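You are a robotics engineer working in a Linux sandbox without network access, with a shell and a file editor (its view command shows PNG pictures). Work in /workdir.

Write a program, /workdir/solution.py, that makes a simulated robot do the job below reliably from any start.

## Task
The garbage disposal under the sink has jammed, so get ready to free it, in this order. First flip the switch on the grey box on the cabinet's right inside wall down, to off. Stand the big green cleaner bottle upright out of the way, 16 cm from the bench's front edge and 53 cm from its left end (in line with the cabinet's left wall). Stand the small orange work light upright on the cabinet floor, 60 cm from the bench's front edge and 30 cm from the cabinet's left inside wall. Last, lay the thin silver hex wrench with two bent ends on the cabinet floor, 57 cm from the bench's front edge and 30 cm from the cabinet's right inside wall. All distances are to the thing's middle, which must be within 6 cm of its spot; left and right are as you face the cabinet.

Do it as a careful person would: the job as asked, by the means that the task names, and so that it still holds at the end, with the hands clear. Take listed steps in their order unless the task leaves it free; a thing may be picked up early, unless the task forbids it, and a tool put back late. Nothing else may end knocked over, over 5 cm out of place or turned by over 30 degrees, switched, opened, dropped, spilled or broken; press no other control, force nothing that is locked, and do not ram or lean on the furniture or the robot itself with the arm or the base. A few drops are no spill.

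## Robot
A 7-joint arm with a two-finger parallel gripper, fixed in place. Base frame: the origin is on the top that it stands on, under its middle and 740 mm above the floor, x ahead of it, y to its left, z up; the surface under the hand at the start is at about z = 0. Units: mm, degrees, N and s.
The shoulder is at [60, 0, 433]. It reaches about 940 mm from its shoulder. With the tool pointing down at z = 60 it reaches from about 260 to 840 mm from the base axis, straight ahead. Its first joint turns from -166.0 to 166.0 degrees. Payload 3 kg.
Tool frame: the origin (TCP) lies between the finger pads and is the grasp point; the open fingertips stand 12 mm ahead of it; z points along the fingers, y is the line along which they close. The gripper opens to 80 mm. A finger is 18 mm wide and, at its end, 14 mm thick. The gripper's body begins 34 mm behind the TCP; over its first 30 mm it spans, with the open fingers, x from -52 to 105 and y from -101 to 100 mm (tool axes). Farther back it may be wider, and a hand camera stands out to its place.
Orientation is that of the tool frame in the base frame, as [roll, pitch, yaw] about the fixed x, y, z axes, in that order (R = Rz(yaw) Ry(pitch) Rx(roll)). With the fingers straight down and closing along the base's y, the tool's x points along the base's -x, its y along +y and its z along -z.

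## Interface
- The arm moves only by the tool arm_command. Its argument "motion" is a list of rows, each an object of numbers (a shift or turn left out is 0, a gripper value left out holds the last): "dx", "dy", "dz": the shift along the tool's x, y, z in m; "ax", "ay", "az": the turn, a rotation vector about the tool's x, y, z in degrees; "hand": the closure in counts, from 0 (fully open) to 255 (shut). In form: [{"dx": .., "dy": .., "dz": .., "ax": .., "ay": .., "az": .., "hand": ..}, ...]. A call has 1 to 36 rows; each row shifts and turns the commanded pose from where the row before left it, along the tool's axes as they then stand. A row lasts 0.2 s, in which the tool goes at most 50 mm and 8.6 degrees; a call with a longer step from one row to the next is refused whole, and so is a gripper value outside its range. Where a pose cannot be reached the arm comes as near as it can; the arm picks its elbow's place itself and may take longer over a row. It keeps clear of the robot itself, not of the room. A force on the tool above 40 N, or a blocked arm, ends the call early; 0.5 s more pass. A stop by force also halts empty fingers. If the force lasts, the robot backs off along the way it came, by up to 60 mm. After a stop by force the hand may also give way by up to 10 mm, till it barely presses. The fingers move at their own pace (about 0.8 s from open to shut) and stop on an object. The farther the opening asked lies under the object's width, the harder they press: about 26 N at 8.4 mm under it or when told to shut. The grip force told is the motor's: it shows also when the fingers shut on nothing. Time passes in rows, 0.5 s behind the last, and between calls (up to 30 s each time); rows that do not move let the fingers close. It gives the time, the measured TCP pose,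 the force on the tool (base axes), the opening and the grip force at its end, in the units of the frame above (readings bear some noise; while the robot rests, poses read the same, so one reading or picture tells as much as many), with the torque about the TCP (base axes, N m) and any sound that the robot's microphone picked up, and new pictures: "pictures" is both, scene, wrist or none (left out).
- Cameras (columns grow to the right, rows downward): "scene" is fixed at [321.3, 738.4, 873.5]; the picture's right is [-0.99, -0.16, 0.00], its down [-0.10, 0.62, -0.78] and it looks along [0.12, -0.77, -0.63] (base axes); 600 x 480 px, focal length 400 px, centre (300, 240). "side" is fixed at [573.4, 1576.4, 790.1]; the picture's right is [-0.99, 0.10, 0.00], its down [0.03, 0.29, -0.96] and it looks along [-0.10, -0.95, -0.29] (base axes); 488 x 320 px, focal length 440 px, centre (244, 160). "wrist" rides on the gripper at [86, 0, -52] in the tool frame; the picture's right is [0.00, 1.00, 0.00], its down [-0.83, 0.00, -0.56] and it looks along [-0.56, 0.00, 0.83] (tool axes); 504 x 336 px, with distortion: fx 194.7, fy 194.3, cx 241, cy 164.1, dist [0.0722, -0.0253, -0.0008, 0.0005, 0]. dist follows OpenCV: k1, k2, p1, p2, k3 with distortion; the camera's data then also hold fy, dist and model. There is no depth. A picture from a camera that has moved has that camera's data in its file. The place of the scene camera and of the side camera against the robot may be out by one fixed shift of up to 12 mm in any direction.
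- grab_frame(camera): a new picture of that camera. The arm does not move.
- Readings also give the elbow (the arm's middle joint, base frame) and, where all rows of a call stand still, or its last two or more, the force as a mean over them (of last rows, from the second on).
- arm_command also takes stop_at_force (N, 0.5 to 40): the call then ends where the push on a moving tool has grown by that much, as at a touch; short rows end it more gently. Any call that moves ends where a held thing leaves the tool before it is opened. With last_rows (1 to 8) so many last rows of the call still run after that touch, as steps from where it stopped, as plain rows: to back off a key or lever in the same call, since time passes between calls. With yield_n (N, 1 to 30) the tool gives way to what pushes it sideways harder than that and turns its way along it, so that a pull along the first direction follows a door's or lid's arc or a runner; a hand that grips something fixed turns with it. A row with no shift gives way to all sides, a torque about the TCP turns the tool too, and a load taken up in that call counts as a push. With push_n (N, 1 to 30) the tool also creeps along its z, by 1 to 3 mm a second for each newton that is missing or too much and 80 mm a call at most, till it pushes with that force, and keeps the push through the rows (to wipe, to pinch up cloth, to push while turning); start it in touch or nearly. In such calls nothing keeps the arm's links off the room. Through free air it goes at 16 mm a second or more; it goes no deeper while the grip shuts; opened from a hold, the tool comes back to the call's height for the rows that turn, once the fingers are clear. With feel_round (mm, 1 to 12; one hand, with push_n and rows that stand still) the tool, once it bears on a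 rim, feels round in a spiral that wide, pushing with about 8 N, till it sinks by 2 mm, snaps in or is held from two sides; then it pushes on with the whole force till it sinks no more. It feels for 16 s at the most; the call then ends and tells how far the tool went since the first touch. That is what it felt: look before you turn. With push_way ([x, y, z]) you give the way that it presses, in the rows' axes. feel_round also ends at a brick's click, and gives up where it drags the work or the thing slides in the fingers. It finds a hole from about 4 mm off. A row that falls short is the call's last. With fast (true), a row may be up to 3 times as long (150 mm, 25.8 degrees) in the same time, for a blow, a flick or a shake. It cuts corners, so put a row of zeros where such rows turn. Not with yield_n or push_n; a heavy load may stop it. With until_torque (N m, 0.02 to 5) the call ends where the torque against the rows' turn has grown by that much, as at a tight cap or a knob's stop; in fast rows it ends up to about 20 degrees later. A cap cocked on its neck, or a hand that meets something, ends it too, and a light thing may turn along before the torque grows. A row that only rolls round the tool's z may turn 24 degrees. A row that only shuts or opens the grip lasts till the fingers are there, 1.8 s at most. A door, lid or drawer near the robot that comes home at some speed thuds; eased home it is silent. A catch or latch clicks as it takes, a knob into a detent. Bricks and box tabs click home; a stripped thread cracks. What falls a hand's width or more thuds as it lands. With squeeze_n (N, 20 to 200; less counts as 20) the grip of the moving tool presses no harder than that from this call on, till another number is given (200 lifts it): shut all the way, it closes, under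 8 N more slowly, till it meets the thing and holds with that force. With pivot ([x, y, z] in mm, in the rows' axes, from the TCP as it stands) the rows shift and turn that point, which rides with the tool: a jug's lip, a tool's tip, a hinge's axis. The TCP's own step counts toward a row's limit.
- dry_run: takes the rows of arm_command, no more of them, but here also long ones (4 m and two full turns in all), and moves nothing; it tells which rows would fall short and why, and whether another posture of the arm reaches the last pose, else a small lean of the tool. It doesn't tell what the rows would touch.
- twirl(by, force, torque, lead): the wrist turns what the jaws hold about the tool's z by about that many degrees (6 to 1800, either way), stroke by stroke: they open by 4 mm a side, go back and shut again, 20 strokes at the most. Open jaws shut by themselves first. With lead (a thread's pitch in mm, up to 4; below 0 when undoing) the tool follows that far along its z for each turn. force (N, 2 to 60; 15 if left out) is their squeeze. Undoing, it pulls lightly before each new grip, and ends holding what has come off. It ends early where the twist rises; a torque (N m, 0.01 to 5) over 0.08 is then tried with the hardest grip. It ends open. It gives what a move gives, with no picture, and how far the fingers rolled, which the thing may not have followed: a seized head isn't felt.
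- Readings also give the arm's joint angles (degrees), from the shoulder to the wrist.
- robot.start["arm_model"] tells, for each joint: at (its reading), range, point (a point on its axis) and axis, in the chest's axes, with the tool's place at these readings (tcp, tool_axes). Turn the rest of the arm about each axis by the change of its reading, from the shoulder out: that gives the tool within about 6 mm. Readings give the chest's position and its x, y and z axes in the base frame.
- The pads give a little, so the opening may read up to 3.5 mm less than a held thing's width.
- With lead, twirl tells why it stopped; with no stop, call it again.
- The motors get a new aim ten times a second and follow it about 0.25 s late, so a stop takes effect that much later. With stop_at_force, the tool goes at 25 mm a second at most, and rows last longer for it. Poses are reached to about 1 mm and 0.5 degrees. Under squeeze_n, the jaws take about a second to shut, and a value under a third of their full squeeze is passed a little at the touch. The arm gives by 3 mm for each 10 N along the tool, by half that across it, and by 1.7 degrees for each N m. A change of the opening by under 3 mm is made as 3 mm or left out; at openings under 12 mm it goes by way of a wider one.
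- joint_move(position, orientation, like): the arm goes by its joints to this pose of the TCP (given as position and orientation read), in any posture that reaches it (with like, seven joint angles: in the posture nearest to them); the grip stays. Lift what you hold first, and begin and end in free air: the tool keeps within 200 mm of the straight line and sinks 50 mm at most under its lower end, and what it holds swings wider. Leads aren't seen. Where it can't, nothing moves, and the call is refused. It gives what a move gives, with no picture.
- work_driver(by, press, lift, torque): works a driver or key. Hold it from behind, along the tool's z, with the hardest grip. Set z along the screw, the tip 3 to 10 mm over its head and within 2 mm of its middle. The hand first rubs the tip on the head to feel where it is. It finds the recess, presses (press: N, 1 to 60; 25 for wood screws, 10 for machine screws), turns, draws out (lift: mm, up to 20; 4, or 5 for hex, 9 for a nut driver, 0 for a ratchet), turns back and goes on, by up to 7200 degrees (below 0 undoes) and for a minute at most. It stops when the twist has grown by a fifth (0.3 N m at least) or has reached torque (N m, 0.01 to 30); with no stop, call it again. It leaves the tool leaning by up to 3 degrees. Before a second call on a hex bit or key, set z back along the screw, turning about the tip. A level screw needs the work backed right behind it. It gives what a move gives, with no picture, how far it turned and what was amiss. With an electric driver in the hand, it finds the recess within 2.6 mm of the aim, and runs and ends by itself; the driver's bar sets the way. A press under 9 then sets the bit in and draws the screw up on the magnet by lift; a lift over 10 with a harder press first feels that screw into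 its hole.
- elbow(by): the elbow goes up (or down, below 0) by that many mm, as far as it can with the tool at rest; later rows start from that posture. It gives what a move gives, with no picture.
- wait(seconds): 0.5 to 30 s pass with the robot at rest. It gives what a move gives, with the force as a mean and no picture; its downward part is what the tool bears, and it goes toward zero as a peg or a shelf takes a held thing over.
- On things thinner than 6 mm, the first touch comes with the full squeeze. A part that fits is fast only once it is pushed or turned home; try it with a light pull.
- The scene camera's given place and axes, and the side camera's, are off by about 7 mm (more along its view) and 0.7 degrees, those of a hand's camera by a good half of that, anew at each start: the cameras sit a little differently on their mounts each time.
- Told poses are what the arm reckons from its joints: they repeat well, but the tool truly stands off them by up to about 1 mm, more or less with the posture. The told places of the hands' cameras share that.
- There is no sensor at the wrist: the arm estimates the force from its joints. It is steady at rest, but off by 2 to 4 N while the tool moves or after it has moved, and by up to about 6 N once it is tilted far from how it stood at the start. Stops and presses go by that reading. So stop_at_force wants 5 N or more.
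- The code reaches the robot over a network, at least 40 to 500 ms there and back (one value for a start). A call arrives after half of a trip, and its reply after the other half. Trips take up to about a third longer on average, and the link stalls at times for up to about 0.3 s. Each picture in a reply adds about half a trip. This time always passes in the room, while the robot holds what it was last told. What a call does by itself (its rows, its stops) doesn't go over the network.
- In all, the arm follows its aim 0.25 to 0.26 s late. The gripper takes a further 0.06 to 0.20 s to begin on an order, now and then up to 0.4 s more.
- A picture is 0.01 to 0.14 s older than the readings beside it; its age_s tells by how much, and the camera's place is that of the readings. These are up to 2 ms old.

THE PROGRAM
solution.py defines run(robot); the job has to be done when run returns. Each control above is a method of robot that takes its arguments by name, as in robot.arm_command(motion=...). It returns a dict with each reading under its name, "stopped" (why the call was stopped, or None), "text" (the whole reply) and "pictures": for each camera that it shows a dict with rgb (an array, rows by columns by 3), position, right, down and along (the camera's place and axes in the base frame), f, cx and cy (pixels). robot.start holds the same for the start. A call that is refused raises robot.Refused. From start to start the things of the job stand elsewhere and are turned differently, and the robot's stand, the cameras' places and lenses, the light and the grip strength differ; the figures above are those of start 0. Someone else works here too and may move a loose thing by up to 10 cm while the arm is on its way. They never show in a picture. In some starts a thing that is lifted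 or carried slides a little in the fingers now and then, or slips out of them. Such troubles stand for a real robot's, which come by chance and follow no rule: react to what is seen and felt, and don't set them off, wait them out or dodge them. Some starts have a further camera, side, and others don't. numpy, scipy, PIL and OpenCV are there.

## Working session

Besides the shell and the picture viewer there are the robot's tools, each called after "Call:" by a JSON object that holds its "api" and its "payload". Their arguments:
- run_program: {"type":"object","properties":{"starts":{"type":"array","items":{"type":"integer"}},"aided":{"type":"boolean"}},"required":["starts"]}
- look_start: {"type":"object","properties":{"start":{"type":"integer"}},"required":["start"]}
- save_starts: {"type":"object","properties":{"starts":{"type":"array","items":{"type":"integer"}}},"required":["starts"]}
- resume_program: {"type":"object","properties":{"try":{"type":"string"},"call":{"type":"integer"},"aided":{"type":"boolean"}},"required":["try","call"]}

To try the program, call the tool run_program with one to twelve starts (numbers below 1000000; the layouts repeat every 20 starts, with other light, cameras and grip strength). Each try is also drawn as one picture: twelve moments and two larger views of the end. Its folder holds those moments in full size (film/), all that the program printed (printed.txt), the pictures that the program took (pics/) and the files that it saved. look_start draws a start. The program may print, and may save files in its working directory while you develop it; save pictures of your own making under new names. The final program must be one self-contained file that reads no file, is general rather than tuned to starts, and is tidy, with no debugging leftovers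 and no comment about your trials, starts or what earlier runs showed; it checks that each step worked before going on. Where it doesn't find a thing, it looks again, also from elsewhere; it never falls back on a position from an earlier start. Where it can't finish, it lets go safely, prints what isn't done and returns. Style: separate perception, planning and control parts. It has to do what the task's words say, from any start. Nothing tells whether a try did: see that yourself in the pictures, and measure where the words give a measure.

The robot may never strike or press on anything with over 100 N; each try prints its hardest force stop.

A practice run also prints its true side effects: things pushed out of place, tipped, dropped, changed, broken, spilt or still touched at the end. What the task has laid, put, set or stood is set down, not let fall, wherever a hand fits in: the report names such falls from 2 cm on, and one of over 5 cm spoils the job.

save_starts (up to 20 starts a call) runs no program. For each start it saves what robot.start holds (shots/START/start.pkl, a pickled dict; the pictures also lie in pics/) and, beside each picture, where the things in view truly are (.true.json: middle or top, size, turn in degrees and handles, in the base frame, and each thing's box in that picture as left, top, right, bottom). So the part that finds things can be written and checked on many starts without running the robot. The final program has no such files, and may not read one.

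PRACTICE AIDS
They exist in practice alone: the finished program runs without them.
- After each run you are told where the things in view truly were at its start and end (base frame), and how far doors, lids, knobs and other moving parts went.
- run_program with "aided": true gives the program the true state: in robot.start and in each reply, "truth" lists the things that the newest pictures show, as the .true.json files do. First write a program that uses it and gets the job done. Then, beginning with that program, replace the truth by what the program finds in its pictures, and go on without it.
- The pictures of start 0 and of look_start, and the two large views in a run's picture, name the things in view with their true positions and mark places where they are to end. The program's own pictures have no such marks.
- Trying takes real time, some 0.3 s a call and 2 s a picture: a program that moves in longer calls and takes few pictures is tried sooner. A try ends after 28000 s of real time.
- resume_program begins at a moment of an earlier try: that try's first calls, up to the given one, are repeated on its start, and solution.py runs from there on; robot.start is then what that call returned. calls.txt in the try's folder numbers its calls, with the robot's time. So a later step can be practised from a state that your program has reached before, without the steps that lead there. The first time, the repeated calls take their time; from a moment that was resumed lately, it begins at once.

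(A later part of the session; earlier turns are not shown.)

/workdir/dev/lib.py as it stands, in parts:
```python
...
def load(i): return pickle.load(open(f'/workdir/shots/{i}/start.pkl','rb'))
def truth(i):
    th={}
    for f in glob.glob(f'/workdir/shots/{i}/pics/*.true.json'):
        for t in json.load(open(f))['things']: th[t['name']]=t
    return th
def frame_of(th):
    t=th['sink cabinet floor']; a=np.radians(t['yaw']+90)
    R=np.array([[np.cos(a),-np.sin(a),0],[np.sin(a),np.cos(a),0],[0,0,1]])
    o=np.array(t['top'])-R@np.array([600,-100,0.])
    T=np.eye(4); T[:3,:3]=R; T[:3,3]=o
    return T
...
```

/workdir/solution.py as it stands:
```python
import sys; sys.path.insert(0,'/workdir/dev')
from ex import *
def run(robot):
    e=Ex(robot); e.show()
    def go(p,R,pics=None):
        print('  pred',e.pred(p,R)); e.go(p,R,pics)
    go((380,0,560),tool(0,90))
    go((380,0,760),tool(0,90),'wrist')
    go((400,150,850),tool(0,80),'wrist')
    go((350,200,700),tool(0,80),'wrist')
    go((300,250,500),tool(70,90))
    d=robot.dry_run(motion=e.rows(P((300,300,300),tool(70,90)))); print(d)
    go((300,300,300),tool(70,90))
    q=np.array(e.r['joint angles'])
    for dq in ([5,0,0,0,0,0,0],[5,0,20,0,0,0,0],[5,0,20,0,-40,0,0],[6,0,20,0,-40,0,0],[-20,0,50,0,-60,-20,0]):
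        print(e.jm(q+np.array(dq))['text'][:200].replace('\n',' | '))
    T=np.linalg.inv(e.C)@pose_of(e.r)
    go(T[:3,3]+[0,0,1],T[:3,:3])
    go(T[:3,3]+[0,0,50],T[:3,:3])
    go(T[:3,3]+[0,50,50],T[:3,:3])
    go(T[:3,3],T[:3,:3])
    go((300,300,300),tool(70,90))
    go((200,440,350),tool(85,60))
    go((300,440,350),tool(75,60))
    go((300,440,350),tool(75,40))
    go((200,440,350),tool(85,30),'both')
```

View /workdir/viz/a.png

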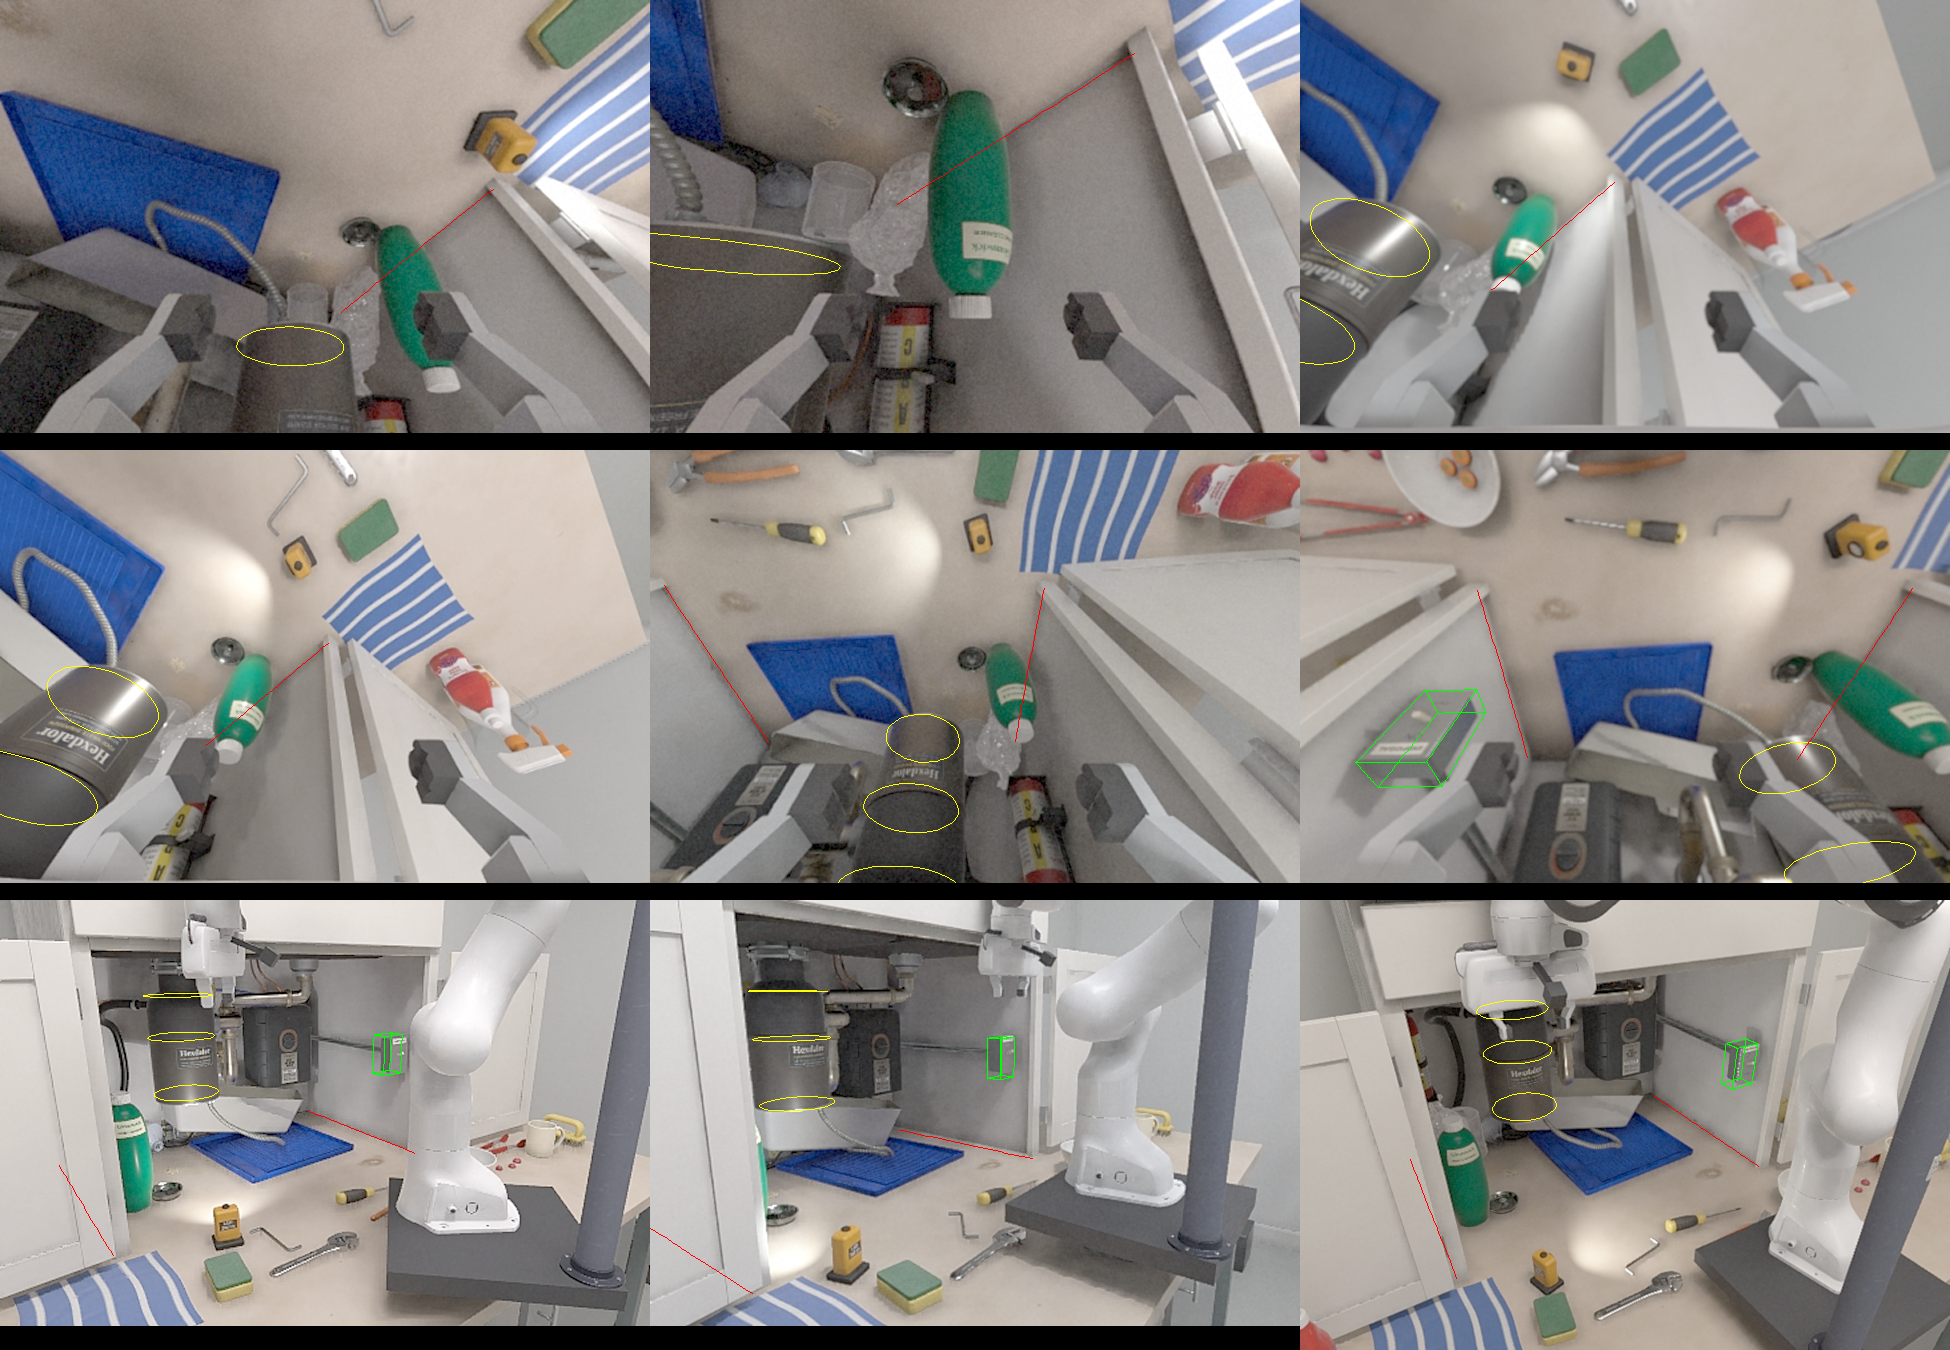

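```bash
mkdir -p /workdir/src; cd /workdir/src; cat > 10_model.py <<'E'
import itertools

import cv2
import numpy as np
from scipy import ndimage
from scipy.optimize import minimize
from scipy.spatial.transform import Rotation

# =============================================================================
# Model: sizes of the furniture, the things and the robot (mm, degrees)
# =============================================================================
# Cabinet frame: origin on the bench's front edge, in line with the cabinet's
# middle; u runs into the cabinet, v to the left, z up from the bench top.

BENCH_HALF_WIDTH = 970
BENCH_DEPTH = 1100
WALL_V = 440                    # inside walls
STILE_V = 419                   # inner edges of the face frame
FRAME_U = (520, 539)            # front and back of the face frame
OPENING_TOP = 575
COUNTER_TOP = 763

BOTTLE_SPOT = np.array([160.0, BENCH_HALF_WIDTH - 530.0])
LIGHT_SPOT = np.array([600.0, WALL_V - 300.0])
WRENCH_SPOT = np.array([570.0, -WALL_V + 300.0])


def mirrored(low, high):
    """A box on the left and its twin on the right."""
    return [(low, high), ((low[0], -high[1], low[2]), (high[0], -low[1], high[2]))]


CARCASS = np.array(
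    mirrored((520, WALL_V, 0), (BENCH_DEPTH, 458, 725))                      # side walls
    + mirrored((FRAME_U[0], STILE_V, 0), (FRAME_U[1], 458, 725))             # stiles
    + mirrored((478, 451, 15), (500, 905, 590))                              # open doors
    + [((501, -451, 592), (520, 451, 712)),                                  # false drawer
       ((520, -458, OPENING_TOP), (539, 458, 725)),                          # top rail
       ((493, -480, 725), (615, 480, COUNTER_TOP)),                          # counter front
       ((605, -420, 562), (1010, 355, 580)),                                 # sink bottom
       ((605, -420, 562), (620, 355, COUNTER_TOP)),                          # sink front
       ((615, -45, 562), (1000, -22, COUNTER_TOP)),                          # sink divider
       ((615, 345, 562), (1000, 480, COUNTER_TOP)),                          # left of the sink
       ((615, -480, 562), (1000, -408, COUNTER_TOP)),                        # right of the sink
       ((1000, -480, 0), (BENCH_DEPTH, 480, COUNTER_TOP))], float)           # back
SWITCH_BOX = np.array([(599, -WALL_V, 243), (645, -354, 357)], float)
SWITCH_PIVOT = np.array([600.0, -389.0, 300.0])
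DISPOSAL = (800, 165, 88, 226, 565)                   # cylinders: u, v, radius, bottom, top
KEEP_OUT = np.array([((850, -WALL_V, 0), (1000, WALL_V, 562)),               # plumbing and stores
                     ((740, -WALL_V, 0), (850, 70, 562)),
                     ((880, -300, COUNTER_TOP), (BENCH_DEPTH, 200, 1100)),   # taps
                     ((230, 630, 0), (480, BENCH_HALF_WIDTH, 285)),          # the bench's wings
                     ((230, -BENCH_HALF_WIDTH, 0), (480, -330, 110))], float)
CLUTTER_HEIGHT = 33             # hand tools and sponges lying about

BOTTLE_PROFILE = np.array([(0, 36), (20, 43), (60, 49), (110, 52), (160, 51), (200, 47),
                           (220, 43), (240, 35), (252, 26), (258, 19)], float)   # height, radius
CAP_RADIUS, CAP_BOTTOM, CAP_TOP = 21.5, 260.0, 280.0
LIGHT_FOOT = (30.0, 25.0, 10.0)                       # half length, half width, top
LIGHT_BODY = (23.0, 15.0, 82.0)
LIGHT_TOP = 87.0
WRENCH_OUTLINE = np.array([(-55, -27), (-55, -6), (-49, 0), (49, 0), (55, 6), (55, 27)], float)
WRENCH_THICKNESS = 6.0

# The arm: modified Denavit-Hartenberg rows (a, d, alpha) and how its readings map onto them.
ARM_DH = [(0, 333, 0), (0, 0, -90), (0, 316, 90), (82.5, 0, 90), (-82.5, 384, -90), (0, 0, 90),
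          (88, 0, 90)]
ARM_FOOT = (60.0, 0.0, 100.0)
JOINT_SIGN = np.array([1, 1, 1, -1, 1, -1, 1.0])
JOINT_OFFSET = np.array([0, 0, 0, 0, 0, 180, 45.0])
JOINT_LOW = np.array([-158, -93, -158, 14, -158, -28, -203.0])      # kept inside the hard limits
JOINT_HIGH = np.array([158, 93, 158, 170, 158, 173, 113.0])
TOOL_LENGTH = 207.0
FINGERTIP = 12.0
STAND_PLATE = np.array([(-195, -135, 70), (155, 212, 100)], float)  # base frame
STAND_POLE = (-155, 163, 30, 100, 1400)
ARM_COLUMN = (60, 0, 72, 100, 440)
HAND_CAMERA = np.array([86.0, 0.0, -52.0])                          # tool frame
HAND_CAMERA_AXIS = np.array([-0.562, 0.0, 0.827])

# Spheres (x, y, z, radius) that cover the links, by link; link 7 is the tool frame.
LINK_SPHERES = {
    0: [(0, -75, 0, 60)],
    1: [(0, 0, 75, 60), (0, -120, 0, 60), (0, -170, 0, 60)],
    2: [(0, 0, -60, 57), (0, 0, -105, 60), (80, 60, 0, 57), (80, 20, 0, 57), (40, 30, -30, 57)],
    3: [(0, 0, 20, 57), (0, 0, 60, 57), (-80, 95, 0, 60), (-80, 60, 0, 57), (-40, 30, 30, 57)],
    4: [(0, 0, -220, 60), (0, 40, -180, 50), (0, 70, -140, 40), (0, 82, -100, 38),
        (0, 88, -55, 40), (0, 50, 0, 55), (0, 80, 0, 52)],
    5: [(0, 0, 0, 55), (45, 5, 0, 52), (88, 38, 0, 52), (88, -10, 0, 50)],
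    6: [(0, 0, 70, 48), (35, 35, 82, 32), (52, 52, 85, 24)],
    7: [(0, y, z, 21) for y in (-80, -48, -16, 16, 48, 80) for z in (-55, -80)]
       + [(x, y, -44, 10) for x in (-10, 10) for y in (-91, 91)]
       + [(-38, 60, -62, 14), (-38, 45, -92, 14)]                   # cable
       + [(87, 0, -55, 21), (58, 0, -78, 13)],                      # camera and bracket
}
FINGER_SPHERES = [(7, 4, 9), (9, -10, 11), (13, -24, 13)]           # beyond the pad, z, radius


# =============================================================================
# Geometry
# =============================================================================

def make_pose(position, rotation=np.eye(3)):
    pose = np.eye(4)
    pose[:3, :3] = rotation
    pose[:3, 3] = position
    return pose


def turn_z(degrees):
    c, s = np.cos(np.radians(degrees)), np.sin(np.radians(degrees))
    return np.array([[c, -s, 0], [s, c, 0], [0, 0, 1.0]])


def planar_pose(x, y, yaw):
    return make_pose((x, y, 0), turn_z(yaw))


def transform(pose, points):
    return np.asarray(points, float) @ pose[:3, :3].T + pose[:3, 3]


def tool_rotation(heading, dip=90.0, roll=0.0):
    """Fingers point along `heading`, `dip` below level; at roll 0 they close level, camera below."""
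    h, d = np.radians(heading), np.radians(dip)
    z = np.array([np.cos(h) * np.cos(d), np.sin(h) * np.cos(d), -np.sin(d)])
    y = np.array([-np.sin(h), np.cos(h), 0.0])
    return np.stack([np.cross(y, z), y, z], axis=1) @ turn_z(roll)


def shifted(pose, offset):
    return make_pose(pose[:3, 3] + offset, pose[:3, :3])


def backed_off(pose, distance):
    return shifted(pose, -distance * pose[:3, 2])


def heading_of(vector):
    return np.degrees(np.arctan2(vector[1], vector[0]))


def wrapped(angle, period=360.0):
    return (angle + period / 2) % period - period / 2


def pose_gap(a, b):
    """Distance and angle between two poses."""
    cosine = (np.trace(a[:3, :3].T @ b[:3, :3]) - 1) / 2
    return np.linalg.norm(b[:3, 3] - a[:3, 3]), np.degrees(np.arccos(np.clip(cosine, -1, 1)))


def poses_along(waypoints, step=20.0, turn=5.0):
    """Evenly spaced poses on the straight lines through the waypoints, without the first."""
    poses = []
    for a, b in zip(waypoints[:-1], waypoints[1:]):
        distance, angle = pose_gap(a, b)
        count = int(max(1, np.ceil(distance / step), np.ceil(angle / turn)))
        twist = Rotation.from_matrix(a[:3, :3].T @ b[:3, :3]).as_rotvec()
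        parts = np.arange(1, count + 1) / count
        turns = Rotation.from_rotvec(parts[:, None] * twist).as_matrix()
        poses += [make_pose(a[:3, 3] + t * (b[:3, 3] - a[:3, 3]), a[:3, :3] @ r)
                  for t, r in zip(parts, turns)]
    return poses


def box_distance(points, boxes):
    """Signed distance from each point to the nearest of some axis-aligned boxes."""
    best = np.full(points.shape[:-1], np.inf, points.dtype)
    x, y, z = np.ascontiguousarray(np.moveaxis(points, -1, 0))
    for low, high in np.asarray(boxes, points.dtype):
        dx = np.maximum(low[0] - x, x - high[0])
        dy = np.maximum(low[1] - y, y - high[1])
        dz = np.maximum(low[2] - z, z - high[2])
        outside = np.sqrt(np.maximum(dx, 0) ** 2 + np.maximum(dy, 0) ** 2 + np.maximum(dz, 0) ** 2)
        np.minimum(best, outside + np.minimum(np.maximum(np.maximum(dx, dy), dz), 0), out=best)
    return best


def cylinder_distance(points, cylinders):
    """Signed distance from each point to the nearest of some upright cylinders."""
    best = np.full(points.shape[:-1], np.inf, points.dtype)
    for x, y, radius, bottom, top in cylinders:
        dr = np.hypot(points[..., 0] - x, points[..., 1] - y) - radius
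        dz = np.maximum(bottom - points[..., 2], points[..., 2] - top)
        outside = np.hypot(np.maximum(dr, 0), np.maximum(dz, 0))
        best = np.minimum(best, outside + np.minimum(np.maximum(dr, dz), 0))
    return best


E
cat > 30_kin.py <<'E'
# =============================================================================
# Planning: kinematics, clearance and paths
# =============================================================================

def link_frames(joints):
    """Frames of the seven links and the tool, in the base frame, for a batch of postures."""
    angles = np.radians(np.atleast_2d(joints) * JOINT_SIGN + JOINT_OFFSET)
    cos, sin = np.cos(angles), np.sin(angles)
    frames = np.empty((len(angles), 8, 4, 4))
    current = make_pose(ARM_FOOT)
    for i, (a, d, alpha) in enumerate(ARM_DH):
        ca, sa = np.cos(np.radians(alpha)), np.sin(np.radians(alpha))
        step = np.tile([[0, 0, 0, a], [0, 0, -sa, -sa * d], [0, 0, ca, ca * d], [0, 0, 0, 1]],
                       (len(angles), 1, 1))
        step[:, :3, 0] = np.stack([cos[:, i], sin[:, i] * ca, sin[:, i] * sa], axis=1)
        step[:, :3, 1] = np.stack([-sin[:, i], cos[:, i] * ca, cos[:, i] * sa], axis=1)
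        frames[:, i] = current = current @ step
    frames[:, 7] = current @ make_pose((0, 0, TOOL_LENGTH), turn_z(135))
    return frames


def solve_postures(targets, seeds, iterations, bounded=True):
    """Least-norm inverse kinematics, as the arm does it. Gives the postures and which arrived."""
    joints = np.array(seeds, float, ndmin=2)
    lever = 300.0
    for i in range(iterations + 1):
        frames = link_frames(joints)
        tool = frames[:, 7]
        twist = Rotation.from_matrix(targets[..., :3, :3] @ tool[:, :3, :3].transpose(0, 2, 1))
        error = np.hstack([(targets[..., :3, 3] - tool[:, :3, 3]) / lever, twist.as_rotvec()])
        arrived = np.abs(error).max(axis=1) < 2e-3
        if i == iterations or arrived.all():
            return joints, arrived
        axes = frames[:, :7, :3, 2] * JOINT_SIGN[:, None]
        arms = (tool[:, None, :3, 3] - frames[:, :7, :3, 3]) / lever
        jacobian = np.concatenate([np.cross(axes, arms), axes], axis=2)
        gram = jacobian.transpose(0, 2, 1) @ jacobian + 2e-4 * np.eye(6)
        step = np.degrees(jacobian @ np.linalg.solve(gram, error[..., None]))[..., 0]
        joints += step * np.minimum(1, 25 / (np.abs(step).max(axis=1, keepdims=True) + 1e-9))
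        if bounded:
            joints = np.clip(joints, JOINT_LOW, JOINT_HIGH)


def robot_spheres(joints, opening):
    """Centres (base frame), radii and link numbers of the covering spheres; fingers count as 8."""
    frames = link_frames(joints)
    fingers = [(0, side * (opening / 2 + y), z, r) for y, z, r in FINGER_SPHERES for side in (-1, 1)]
    centres, radii, links = [], [], []
    for link, spheres in {**LINK_SPHERES, 8: fingers}.items():
        spheres, frame = np.array(spheres, float), frames[:, min(link, 7)]
        centres.append(spheres[:, :3] @ frame[:, :3, :3].transpose(0, 2, 1) + frame[:, None, :3, 3])
        radii += list(spheres[:, 3])
        links += [link] * len(spheres)
    return np.concatenate(centres, axis=1), np.array(radii), np.array(links)


class Space:
    """What the robot has to keep clear of, for a given place of the cabinet."""

    def __init__(self, cabinet):
        self.cabinet = cabinet                  # pose of the cabinet frame in the base frame
        self.things = {}                        # name: upright cylinders
        self.switch_shift = np.zeros(3)

    @property
    def shoulder(self):
        return transform(np.linalg.inv(self.cabinet), ARM_FOOT)[:2]

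    def clearance(self, joints, opening=80.0, touching=()):
        """Least gap for each posture. The fingers may reach the bench and things in `touching`."""
        centres, radii, links = robot_spheres(joints, opening)
        local = transform(np.linalg.inv(self.cabinet), centres).astype(np.float32)
        free = links < 8 if touching else links < 9
        gap = np.minimum(box_distance(local, np.concatenate([CARCASS, KEEP_OUT])),
                         cylinder_distance(local, [DISPOSAL]))
        loose = {name: cylinder_distance(local, parts) for name, parts in self.things.items()}
        loose["switch"] = box_distance(local, [SWITCH_BOX + self.switch_shift])
        for name, distance in loose.items():
            if name not in touching:
                gap = np.minimum(gap, distance)
        gap[:, free] = np.minimum(gap[:, free], local[:, free, 2] - CLUTTER_HEIGHT)
        gap = np.minimum(gap, cylinder_distance(centres, [STAND_POLE]))
        outer = links >= 4
        gap[:, outer] = np.minimum(gap[:, outer], box_distance(centres[:, outer], [STAND_PLATE]))
        gap[:, outer] = np.minimum(gap[:, outer], cylinder_distance(centres[:, outer], [ARM_COLUMN]))
        gap -= radii + np.where(links < 7, 10, 0)       # the links' places are less sure
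        wrist = (links >= 5) | ((links == 4) & (np.cumsum(links == 4) > 4))
        return np.minimum.reduce([gap.min(axis=1),
                                  self._own_gap(centres, radii, wrist, links <= 1) - 10,
                                  self._own_gap(centres, radii, links == 7, links == 4) + 10])

    @staticmethod
    def _own_gap(centres, radii, first, second):
        apart = np.linalg.norm(centres[:, first, None] - centres[:, None, second], axis=-1)
        return (apart - radii[first, None] - radii[second]).min(axis=(1, 2))


E
cd ../dev; cat > t2.py <<'E'
import numpy as np,time
exec(open('../src/10_model.py').read()+open('../src/30_kin.py').read())
np.set_printoptions(suppress=True,linewidth=200)
ST={f'{a}/{v}':np.linalg.inv(planar_pose(120,v,a)) for a in(0,45) for v in(-100,-150,-200)}
rng=np.random.default_rng(0)
def best(sp,pose,opening,touching,n=120):
    seeds=rng.uniform(JOINT_LOW,JOINT_HIGH,(n,7))
    q,ok=solve_postures(sp.cabinet@pose,seeds,40)
    if not ok.any(): return -99,None
    q=q[ok]; c=sp.clearance(q,opening,touching); k=c.argmax(); return c[k],q[k]
if __name__=='__main__':
  for name in ['0/-100','0/-200','45/-100']:
    sp=Space(ST[name]); print(name)
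    for dip in(0,15,30,45,60):
      for roll in(0,180):
        out=[]
        for az in(25,30,35,40,45):
            c,q=best(sp,make_pose((722,355,272),tool_rotation(az,dip,roll)),60,('bottle',)); out.append((c,q))
        k=np.argmax([o[0] for o in out])
        print(' dip',dip,'roll',roll,[round(o[0]) for o in out],None if out[k][1] is None else out[k][1].round())
E
time python3 t2.py
```

```text
0/-100
 dip 0 roll 0 [11, 16, 11, 7, 0] [ 112.   90.  -75.  109. -151.   31. -117.]
 dip 0 roll 180 [11, 16, 11, 7, 0] [  80.   41.  -38.  116. -158.   54.   12.]
 dip 15 roll 0 [9, -99, -99, -99, -99] [ -94.  -44.  133.  108. -155.   28. -166.]
 dip 15 roll 180 [9, -99, -99, -99, -99] [  92.   49.  -54.  107. -157.   26.   22.]
 dip 30 roll 0 [7, 13, 11, 7, -3] [ 150.  -93.  -98.  116. -154.   58.   77.]
 dip 30 roll 180 [7, 13, 11, 7, 1] [ 150.  -93.  -98.  116. -154.   58. -103.]
 dip 45 roll 0 [3, 8, 11, 2, -6] [ -29.   93.   86.  112. -132.   60.   60.]
 dip 45 roll 180 [3, 8, 12, 7, 3] [ 151.  -93.  -94.  112. -132.   60. -120.]
 dip 60 roll 0 [-2, 3, 6, 0, -5] [ -25.   93.   91.  107. -115.   71.   50.]
 dip 60 roll 180 [-2, 3, 8, 9, 5] [ 155.  -93.  -90.  106. -113.   69. -135.]
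0/-200
 dip 0 roll 0 [11, 16, 11, 7, 1] [ -74.  -93.  101.   89. -140.   17. -129.]
 dip 0 roll 180 [11, 16, 11, 7, 1] [ -86.  -63.  126.   96. -142.   36.   18.]
 dip 15 roll 0 [9, 15, -99, -99, -99] [ -85.  -66.  120.   87. -158.   13. -144.]
 dip 15 roll 180 [9, 15, -99, -99, -99] [  83.   52.  -43.   90. -150.   21.    9.]
 dip 30 roll 0 [7, 13, 11, 7, -3] [-110.  -51.  158.  100.   31.  -25.   -1.]
 dip 30 roll 180 [7, 13, 11, 7, 1] [ -13.   93.   83.  100. -153.   59. -102.]
 dip 45 roll 0 [3, 8, 11, 2, -6] [ -12.   93.   87.   96. -132.   61.   61.]
 dip 45 roll 180 [3, 8, 12, 7, 3] [  69.   46.  -21.   97.   47.   -4. -203.]
 dip 60 roll 0 [-2, 3, 6, 0, -5] [-110.  -44.  153.   93.   28.   18.   -5.]
 dip 60 roll 180 [-2, 3, 8, 9, 4] [-109.  -45.  152.   93.   37.   20. -197.]
45/-100
 dip 0 roll 0 [11, 16, 11, 7, -1] [-114.  -93.  104.  113. -154.   35. -111.]
 dip 0 roll 180 [11, 16, -99, 7, -3] [  66.   93.  -76.  113. -154.   35.   69.]
 dip 15 roll 0 [-99, -99, -99, -99, -99] None
 dip 15 roll 180 [-99, -99, -99, -99, -99] None
 dip 30 roll 0 [7, 13, 11, 7, -3] [  98.  -93.  -98.  118. -154.   54.   75.]
 dip 30 roll 180 [7, 13, 11, 7, 1] [ -82.   93.   82.  118. -154.   54. -106.]
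 dip 45 roll 0 [3, 8, 11, 2, -6] [ 101.  -87.  -97.  114. -128.   53.   60.]
 dip 45 roll 180 [3, 8, 12, 7, 3] [ 100.  -93.  -95.  115. -131.   58. -123.]
 dip 60 roll 0 [-2, 3, 6, 0, -5] [ -76.   93.   90.  109. -114.   70.   47.]
 dip 60 roll 180 [-2, 3, 8, 9, 7] [ 104.  -85.  -94.  109. -107.   61. -136.]
real	0m6.509s
user	0m6.376s
sys	0m0.148s
```

```bash
cd /workdir/dev; cat > t3.py <<'E'
from t2 import *
for name in ['0/-100','0/-200','45/-100','45/-200']:
    sp=Space(ST[name]); print(name)
    for roll in(90,-90):
      for dip in(0,15,30,45):
        out=[]
        for az in(-30,-45,-60,-75,-90):
            R=tool_rotation(az,dip,roll)
            if R[0,0]*np.sin(np.radians(-az))+R[1,0]*np.cos(np.radians(az))<0: break
            p=np.array([586,-397,325])-12*R[:,2]
            c,q=best(sp,make_pose(p,R),0,('x',),200); 
            if q is not None:
                sp2=Space(ST[name]); sp2.switch_shift=np.array([30,0,0]); c,q=best(sp2,make_pose(p,R),0,('x',),200)
            out.append((c,q))
        if out:
          k=np.argmax([o[0] for o in out])
          print(' dip',dip,'roll',roll,[round(o[0]) for o in out],None if out[k][1] is None else out[k][1].round())
E
time python3 t3.py
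```

```text
0/-100
 dip 0 roll 90 [17, 35, 38, 23, 3] [  72.   93.  -78.  143. -150.   13.  -20.]
 dip 15 roll 90 [-99, -99, 36, 21, 1] [  13.   -6.  -40.  155. -138.   53. -113.]
 dip 30 roll 90 [-8, 5, 19, 15, -6] [-107.  -93.  100.  150.  129.   32.   57.]
 dip 45 roll 90 [-4, -1, 1, 6, -5] [  62.  -93.  -80.  151. -128.  108. -172.]
0/-200
 dip 0 roll 90 [17, 35, 38, 23, 3] [ -90.  -93.   96.  150. -122.    1.  -50.]
 dip 15 roll 90 [-99, 21, 36, 21, 1] [-89. -93. 113. 151. 129.   7.  72.]
 dip 30 roll 90 [-8, 5, 19, 15, -6] [-101.  -40.  105.  164.   52.  -25.  113.]
 dip 45 roll 90 [-4, -1, 1, 6, -5] [ -88.  -43.   79.  161.    3.   10. -203.]
45/-100
 dip 0 roll 90 [17, 35, 38, 23, 3] [  18.   93.  -79.  138. -153.   17.  -18.]
 dip 15 roll 90 [-99, -99, 36, 21, 1] [  67.   -1. -144.  148. -143.   49. -110.]
 dip 30 roll 90 [-8, 5, 19, 15, -6] [  76.    0. -158.  142. -133.   28. -122.]
 dip 45 roll 90 [-4, -1, 1, 6, -5] [-120.    0.   38.  140.  -87.   26. -155.]
45/-200
 dip 0 roll 90 [17, 35, 38, 23, 3] [ -42.    3.  -15.  158. -130.   77. -104.]
 dip 15 roll 90 [-99, 21, 36, 21, 1] [ 36.  93. -72. 145. 144.   9.  52.]
 dip 30 roll 90 [-8, 5, 19, 15, -6] [-142.  -93.  102.  151.  118.   28.   71.]
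 dip 45 roll 90 [-4, -1, 1, 6, -5] [  26.  -93.  -79.  152. -125.  115. -165.]
real	0m5.991s
user	0m6.097s
sys	0m0.080s
```

```bash
cd /workdir/src; cat > 40_plan.py <<'E'
class Trouble(Exception):
    """A step could not be done as planned."""


class Planner:
    """Chooses postures for straight tool moves, and joint paths from one posture to another."""

    SWEEP = np.radians([650, 650, 500, 550, 250, 250, 110])     # rough mm moved for each degree

    def __init__(self, space):
        self.space = space
        self.random = np.random.default_rng(0)

    def rate(self, routes, starts, opening, touching):
        """Follows each route (a list of poses) from its posture: least gaps and costs."""
        joints = np.array(starts, float)
        gap = np.full(len(joints), np.inf)
        cost = np.zeros(len(joints))
        lengths = np.array([len(route) for route in routes])
        for step in range(lengths.max()):
            live = np.flatnonzero((gap > -5) & (lengths > step))
            if not len(live):
                break
            targets = self.space.cabinet @ np.array([routes[i][step] for i in live])
            moved, arrived = solve_postures(targets, joints[live], 4, bounded=False)
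            spare = np.minimum(moved - JOINT_LOW, JOINT_HIGH - moved).min(axis=1)
            jump = np.abs(moved - joints[live]).max(axis=1)
            here = self.space.clearance(moved, opening, touching)
            here[~arrived | (spare < -2) | (jump > 22)] = -np.inf
            gap[live] = np.minimum(gap[live], here)
            cost[live] += (np.clip(40 - here, 0, 60) + 2 * np.maximum(8 - spare, 0)
                           + 3 * np.maximum(jump - 8, 0)) / lengths[live]
            joints[live] = moved
        return gap, cost + 2 * np.maximum(25 - gap, 0)

    def postures(self, pose, near, count=24):
        """Different postures that put the tool at this pose."""
        seeds = self.random.uniform(JOINT_LOW + 15, JOINT_HIGH - 15, (5 * count, 7))
        seeds[:, 0] *= 0.7
        seeds[0] = near
        found, arrived = solve_postures(self.space.cabinet @ pose, seeds, 30)
        kept = []
        for joints in found[arrived]:
            if len(kept) < count and all(np.abs(joints - other).max() > 12 for other in kept):
                kept.append(joints)
        return kept

    def choose(self, options, joints, opening, touching=(), least=3.0):
        """Ranks (option, first posture) pairs. An option is its waypoints and a penalty."""
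        routes, starts, owners, known = [], [], [], {}
        for index, (waypoints, _) in enumerate(options):
            key = waypoints[0].round(3).tobytes()
            if key not in known:
                found = self.postures(waypoints[0], joints)
                free = self.space.clearance(found, opening) > 8 if found else []
                known[key] = list(itertools.compress(found, free))
            route = [waypoints[0]] + poses_along(waypoints, step=25.0, turn=6.0)
            routes += [route] * len(known[key])
            starts += known[key]
            owners += [index] * len(known[key])
        if not starts:
            return []
        gap, cost = self.rate(routes, starts, opening, touching)
        cost += np.array([options[index][1] for index in owners])
        cost += np.linalg.norm((np.array(starts) - joints) * self.SWEEP, axis=1) / 150
        return [(owners[i], starts[i]) for i in np.argsort(cost) if gap[i] >= least]

    def gap_along(self, waypoints, joints, opening, touching=()):
        """Least gap if the tool goes through these waypoints from the present posture."""
        return self.rate([poses_along(waypoints)], [joints], opening, touching)[0][0]

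    def joint_path(self, start, goal, opening):
        """Postures to go through, as far from everything as can be managed; None if no way."""
        ends = np.array([start, goal])
        end_gaps = self.space.clearance(ends, opening)
        for margin, tries in ((40, 250), (25, 400), (14, 600)):
            def free_part(a, b):
                count = int(np.linalg.norm((b - a) * self.SWEEP) / 20) + 1
                line = a + (b - a) * np.arange(1, count + 1)[:, None] / count
                from_ends = np.linalg.norm((line[:, None] - ends) * self.SWEEP, axis=2)
                needed = np.minimum(margin, (end_gaps - 2 + 0.08 * from_ends).min(axis=1))
                blocked = np.flatnonzero(self.space.clearance(line, opening) < needed)
                return (line, True) if not len(blocked) else (line[:blocked[0]], False)

            path = self._connect(start, goal, free_part, tries)
            if path is not None:
                return self._shorten(path, free_part)
        return None

    def _connect(self, start, goal, free_part, tries):
        """Grows a random tree from either end until the two meet."""
        if free_part(start, goal)[1]:
            return [start, goal]
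        trees = [([start], [None]), ([goal], [None])]

        def grow(tree, target, reach):
            nodes, parents = tree
            distances = np.linalg.norm((np.array(nodes) - target) * self.SWEEP, axis=1)
            parent = int(distances.argmin())
            share = min(1.0, reach / max(distances[parent], 1e-6))
            line, whole = free_part(nodes[parent], nodes[parent] + share * (target - nodes[parent]))
            stops = line[::-1][::6][::-1] if whole else line[:-1][::-1][::6][::-1]
            for node in stops:
                nodes.append(node)
                parents.append(parent)
                parent = len(nodes) - 1
            return len(stops) > 0, whole and share == 1.0

        def branch(tree):
            nodes, parents = tree
            chain, index = [], len(nodes) - 1
            while index is not None:
                chain.append(nodes[index])
                index = parents[index]
            return chain

        for attempt in range(tries):
            first, second = trees[attempt % 2], trees[1 - attempt % 2]
            middle = start + self.random.uniform() * (goal - start)
            target = np.clip(middle + self.random.normal(size=7) * self.random.uniform(15, 70),
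                             JOINT_LOW, JOINT_HIGH)
            if grow(first, target, 400)[0] and grow(second, first[0][-1], np.inf)[1]:
                return branch(trees[0])[::-1] + branch(trees[1])[1:]
        return None

    def _shorten(self, path, free_part):
        for _ in range(3):
            short, index = [path[0]], 0
            while index < len(path) - 1:
                index = next((far for far in range(len(path) - 1, index + 1, -1)
                              if free_part(path[index], path[far])[1]), index + 1)
                short.append(path[index])
            path = [a + t * (b - a) for a, b in zip(short[:-1], short[1:])
                    for t in (0, 1 / 3, 2 / 3)] + [short[-1]]
            path = path[::-1]
        return short


E
cat > 50_ctrl.py <<'E'
# =============================================================================
# Control
# =============================================================================

class Arm:
    """Moves the robot. Poses are given in the cabinet frame."""

    def __init__(self, robot, space):
        self.robot, self.space = robot, space
        self.reading = robot.start
        self.aim = self._measured()             # the commanded pose, base frame

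    def _measured(self):
        turn = Rotation.from_euler("xyz", self.reading["orientation"], degrees=True)
        return make_pose(self.reading["position"], turn.as_matrix())

    def _note(self, reading, aim):
        self.reading = reading
        distance, angle = pose_gap(aim, self._measured())
        on_aim = not reading["stopped"] and distance < 10 and angle < 4
        self.aim = aim if on_aim else self._measured()
        return on_aim

    @property
    def pose(self):
        return np.linalg.inv(self.space.cabinet) @ self.aim

    @property
    def joints(self):
        return np.array(self.reading["joint angles"], float)

    @property
    def opening(self):
        return self.reading["gripper_width"]

    def follow(self, waypoints, step=30.0, **options):
        """Goes through the waypoints in straight lines. Tells whether it got to the last."""
        poses = poses_along([self.aim] + [self.space.cabinet @ pose for pose in waypoints],
                            step=step, turn=step / 5)
        for first in range(0, len(poses), 36):
            part, rows = poses[first:first + 36], []
            for before, after in zip([self.aim] + part, part):
                change = np.linalg.inv(before) @ after
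                twist = Rotation.from_matrix(change[:3, :3]).as_rotvec(degrees=True)
                rows.append(dict(zip(("dx", "dy", "dz", "ax", "ay", "az"),
                                     map(float, [*change[:3, 3] / 1000, *twist]))))
            if not self._note(self.robot.arm_command(motion=rows, **options), part[-1]):
                return False
        return True

    def swing(self, path):
        """Goes through the postures of a joint path in short hops. Tells whether it arrived."""
        for before, after in zip(path[:-1], path[1:]):
            hops = int(np.abs((after - before) / [25, 25, 30, 25, 50, 40, 70]).max()) + 1
            for joints in np.linspace(before, after, hops + 1)[1:]:
                aim = link_frames(joints)[0, 7]
                angles = Rotation.from_matrix(aim[:3, :3]).as_euler("xyz", degrees=True)
                try:
                    reading = self.robot.joint_move(position=aim[:3, 3].tolist(),
                                                    orientation=angles.tolist(), like=joints.tolist())
                except self.robot.Refused:
                    return False
                if not self._note(reading, aim) or np.abs(self.joints - joints).max() > 15:
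                    return False
        return True

    def set_opening(self, width):
        counts = int(round(255 * (1 - np.clip(width / 80, 0, 1))))
        self._note(self.robot.arm_command(motion=[{"hand": counts}]), self.aim)

    def picture(self, camera):
        return self.robot.grab_frame(camera=camera)["pictures"][camera]


E
cat > ../dev/aided.py <<'E'
from lib import frame_of
import time
class Log:
    def __init__(s,robot): s.r=robot; s.start=robot.start; s.Refused=robot.Refused; s.n=0; s.last=robot.start
    def __getattr__(s,name):
        f=getattr(s.r,name)
        def g(**k):
            s.n+=1
            try: r=f(**k)
            except s.Refused as x: print(s.n,name,'REFUSED',x); raise
            s.last=r
            if 'position' in r:
                extra=[l for l in r['text'].split('\n') if l.split(':')[0] not in('clock','position','orientation','ft_force','ft_torque','gripper_width','grasp_force','joint angles','elbow','chest position','chest axes',"joints allow a turn about the tool's z of",'pictures')]
                if name!='joint_move' or extra or np.abs(np.array(k['like'])-r['joint angles']).max()>4:
                    print(s.n,name[:5],'t',r['clock'],transform(np.linalg.inv(s.C),r['position']).round(1).tolist(),'q',np.round(r['joint angles']).astype(int).tolist(),'F',r['ft_force'],'w',r['gripper_width'],r['grasp_force'],extra or '',np.round(k['like']) if 'like' in k else '')
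            return r
        return g
def run(robot):
    robot=Log(robot)
    th={t['name']:t for t in robot.start['truth']}
    C=frame_of(th); robot.C=C; Ci=np.linalg.inv(C); yaw0=heading_of(C[:3,0])
    sp=Space(C); pl=Planner(sp); arm=Arm(robot,sp); seen={}
    def note(r):
        for t in r.get('truth',[]):
            if 'centre' in t:
                v=(transform(Ci,t['centre']),t.get('yaw',0)-yaw0,t.get('tilt'),t.get('now'))
                if t['name'] in seen and (np.abs(seen[t['name']][0]-v[0]).max()>2): print('  MOVED',t['name'],seen[t['name']],v)
                seen[t['name']]=v
        if 'green cleaner bottle' in seen: b=seen['green cleaner bottle'][0]; sp.things['bottle']=[(b[0],b[1],52,0,235),(b[0],b[1],24,0,280)]
        if 'work light' in seen: b=seen['work light'][0]; sp.things['light']=[(b[0],b[1],39,0,87)]
    def look(c='wrist'): arm.picture(c); note(robot.last)
    note(robot.start)
    def reach(options,opening,touching=()):
        t=time.time(); ranked=pl.choose(options,arm.joints,opening,touching); t1=time.time()
        for i,q in ranked[:4]:
            path=pl.joint_path(arm.joints,q,opening)
            print('plan',len(ranked),i,q.round(),'t',round(t1-t,1),round(time.time()-t1,1),None if path is None else len(path),'gap',pl.gap_along(options[i][0],q,opening,touching) if len(options[i][0])>1 else '')
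            if path is not None and arm.swing(path): return i
        raise Trouble('no way')
    P=lambda p,*a: make_pose(p,tool_rotation(*a))
    if arm.pose[0,3]>520:
        w=[shifted(arm.pose,(-30,0,45)),P((640,arm.pose[1,3],830),heading_of(arm.pose[:3,1])-90,65),P((400,arm.pose[1,3],830),heading_of(arm.pose[:3,1])-90,80)]
        print('escape gap',pl.gap_along([arm.pose]+w,arm.joints,80)); arm.follow(w)
    reach([([P((370,0,560),0,90)],0)],80); look()
    reach([([P((250,280,480),90,90)],0)],80); look()
    # switch
    arm.set_opening(0)
    def tipP(p,az,dip): return backed_off(P(p,az,dip,90),12)
    opts=[([tipP((500,-300,330),-30,dip),tipP((545,-385,335),az,dip),tipP((585,-397,335),az,dip),tipP((585,-397,305),az,dip),tipP((545,-385,335),az,dip)],0) for az in(-55,) for dip in(15,)]
    w=opts[reach(opts,0,('switch',))][0]; look()
    arm.follow([w[1]]); look(); arm.follow([w[2]],step=10); look(); print(seen['disposal switch'])
    for z in(322,316,312,308):
        arm.follow([tipP((585,-397,z),-55,15)],step=4,stop_at_force=12); look(); print(z,seen['disposal switch'])
        if seen['disposal switch'][3]<-20: break
    arm.follow([w[2],w[1]],step=15); look(); arm.follow([w[0]]); look()
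    arm.set_opening(70)
    # bottle
    def bottle_route(b,az,dip,roll,off):
        d=np.array([np.cos(np.radians(az)),np.sin(np.radians(az)),0]); g=np.array([b[0],b[1],271.])
        end=heading_of(BOTTLE_SPOT-sp.shoulder)+off; e=np.array([np.cos(np.radians(end)),np.sin(np.radians(end)),0]); s=np.array([*BOTTLE_SPOT,271.])
        mix=lambda t:az+t*(end-az)
        return [P(g-100*d+(0,0,5),az,dip,roll),P(g,az,dip,roll),P(g+(0,0,30),az,dip,roll),P((620,340,311),mix(.05),dip,roll),P((570,335,376),mix(.15),dip,roll),P((450,340,376),mix(.4),dip,roll),P((300,400,376),mix(.75),dip,roll),P(s+(0,0,60),end,dip,roll),P(s+(0,0,20),end,dip,roll),P(s-(0,0,3),end,dip,roll),P(s-80*e+(0,0,20),end,dip,roll)]
    keys=[(az,dip,roll,off) for az in(32,) for dip,roll in((30,0),(45,0),(10,180),(30,180),(45,180)) for off in(-25,0)]
    k=keys[reach([(bottle_route(seen['green cleaner bottle'][0],*k),0) for k in keys],70,('bottle',))]; print(k); look()
    w=bottle_route(seen['green cleaner bottle'][0],*k)
    arm.follow(w[:2],step=15); look(); arm.set_opening(0); look()
    for i in range(2,9): arm.follow([w[i]],step=15); look()
    arm.follow([w[9]],step=5,stop_at_force=6); look(); arm.set_opening(70); arm.follow([w[10]],step=15); look()
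    for name,key,z,spot,op,lift in(('work light','light',66,LIGHT_SPOT,75,45),('offset hex wrench','wrench',14,WRENCH_SPOT,35,45)):
        look('scene')
        def route(b,yaw,turn,end):
            g=np.array([b[0],b[1],z]); s=np.array([*spot,z]); h=yaw+turn; e=heading_of(spot-sp.shoulder)+end
            return [P(g+(0,0,90),h),P(g,h),P(g+(0,0,lift),h),P((g+s)/2+(30,0,lift),h+wrapped(e-h)/2),P(s+(0,0,lift),e),P(s+(0,0,15),e),P(s-(0,0,2),e),P(s+(0,0,80),e)]
        arm.set_opening(op)
        keys=[(turn,end) for turn in((0,90,180,270) if key=='light' else (0,180)) for end in(0,)]
        k=keys[reach([(route(*seen[name][:2],*k),0) for k in keys],op,(key,))]; print(k); look()
        w=route(*seen[name][:2],*k)
        arm.follow(w[:2],step=15); look(); arm.set_opening(0); look()
        for i in range(2,6): arm.follow([w[i]],step=15); look()
        arm.follow([w[6]],step=5,stop_at_force=6); arm.set_opening(op); arm.follow([w[7]],step=15); look()
    reach([([P((370,0,560),0,90)],0)],80); look()
E
cat > ../dev/mk_aided.sh <<'E'
cd /workdir; (echo "import sys; sys.path.insert(0,'/workdir/dev')"; cat src/10_model.py src/30_kin.py src/40_plan.py src/50_ctrl.py dev/aided.py) > solution.py
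E
cat > ../dev/fake.py <<'E'
"""kinematic stand-in for the robot, for checking plans offline"""
import sys,importlib.util,numpy as np
from lib import *
from scipy.spatial.transform import Rotation
def module():
    spec=importlib.util.spec_from_file_location('sol','/workdir/solution.py'); m=importlib.util.module_from_spec(spec); spec.loader.exec_module(m); return m
class Fake:
    class Refused(Exception): pass
    def __init__(s,m,i):
        s.m=m; s.start=load(i); s.truth=list(truth(i).values()); s.q=np.array(s.start['joint angles']); s.w=80.; s.T=m.link_frames(s.q)[0,7]; s.t=0
        C=frame(i); s.truth.append({'name':'disposal switch','centre':[0,0,0],'now':-25}); s.start['truth']=s.truth
    def rd(s):
        T=s.m.link_frames(s.q)[0,7]
        return dict(position=T[:3,3].tolist(),orientation=Rotation.from_matrix(T[:3,:3]).as_euler('xyz',degrees=True).tolist(),stopped=None,text='clock: 0',clock=round(s.t,1),ft_force=[0,0,0],gripper_width=s.w,grasp_force=0,truth=s.truth,**{'joint angles':s.q.tolist()})
    def arm_command(s,motion,**k):
        for r in motion:
            if 'hand' in r: s.w=80*(1-r['hand']/255)
            s.T=s.T@s.m.make_pose([1000*r.get(a,0) for a in('dx','dy','dz')],Rotation.from_rotvec([r.get(a,0) for a in('ax','ay','az')],degrees=True).as_matrix())
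            s.q=s.m.solve_postures(s.T,s.q,6,False)[0][0]; s.t+=.2
        return s.rd()
    def joint_move(s,position,orientation,like): s.q=np.array(like); s.T=s.m.link_frames(s.q)[0,7]; s.t+=1.2; return s.rd()
    def grab_frame(s,camera): return dict(pictures={camera:None},truth=s.truth)
if __name__=='__main__':
    m=module()
    for i in sys.argv[1:]: print('=====',i); m.run(Fake(m,int(i)))
E
bash ../dev/mk_aided.sh; cd ../dev; time python3 fake.py 3 0 | grep -v '^[0-9]* arm_c'
```

```text
===== 3
escape gap 0.5671195983886719
plan 9 0 [ 15. -64.   7. 148.   6.  96.  19.] t 0.0 0.1 4 gap 
plan 9 0 [ 47. -35.  28. 141.  16.  71. -25.] t 0.0 0.0 2 gap Traceback (most recent call last):
  File "/workdir/dev/fake.py", line 25, in <module>
    for i in sys.argv[1:]: print('=====',i); m.run(Fake(m,int(i)))
                                             ~~~~~^^^^^^^^^^^^^^^^
  File "/workdir/solution.py", line 550, in run
    w=opts[reach(opts,0,('switch',))][0]; look()
           ~~~~~^^^^^^^^^^^^^^^^^^^^
  File "/workdir/solution.py", line 539, in reach
    raise Trouble('no way')
sol.Trouble: no way

real	0m0.979s
user	0m0.910s
sys	0m0.104s
```

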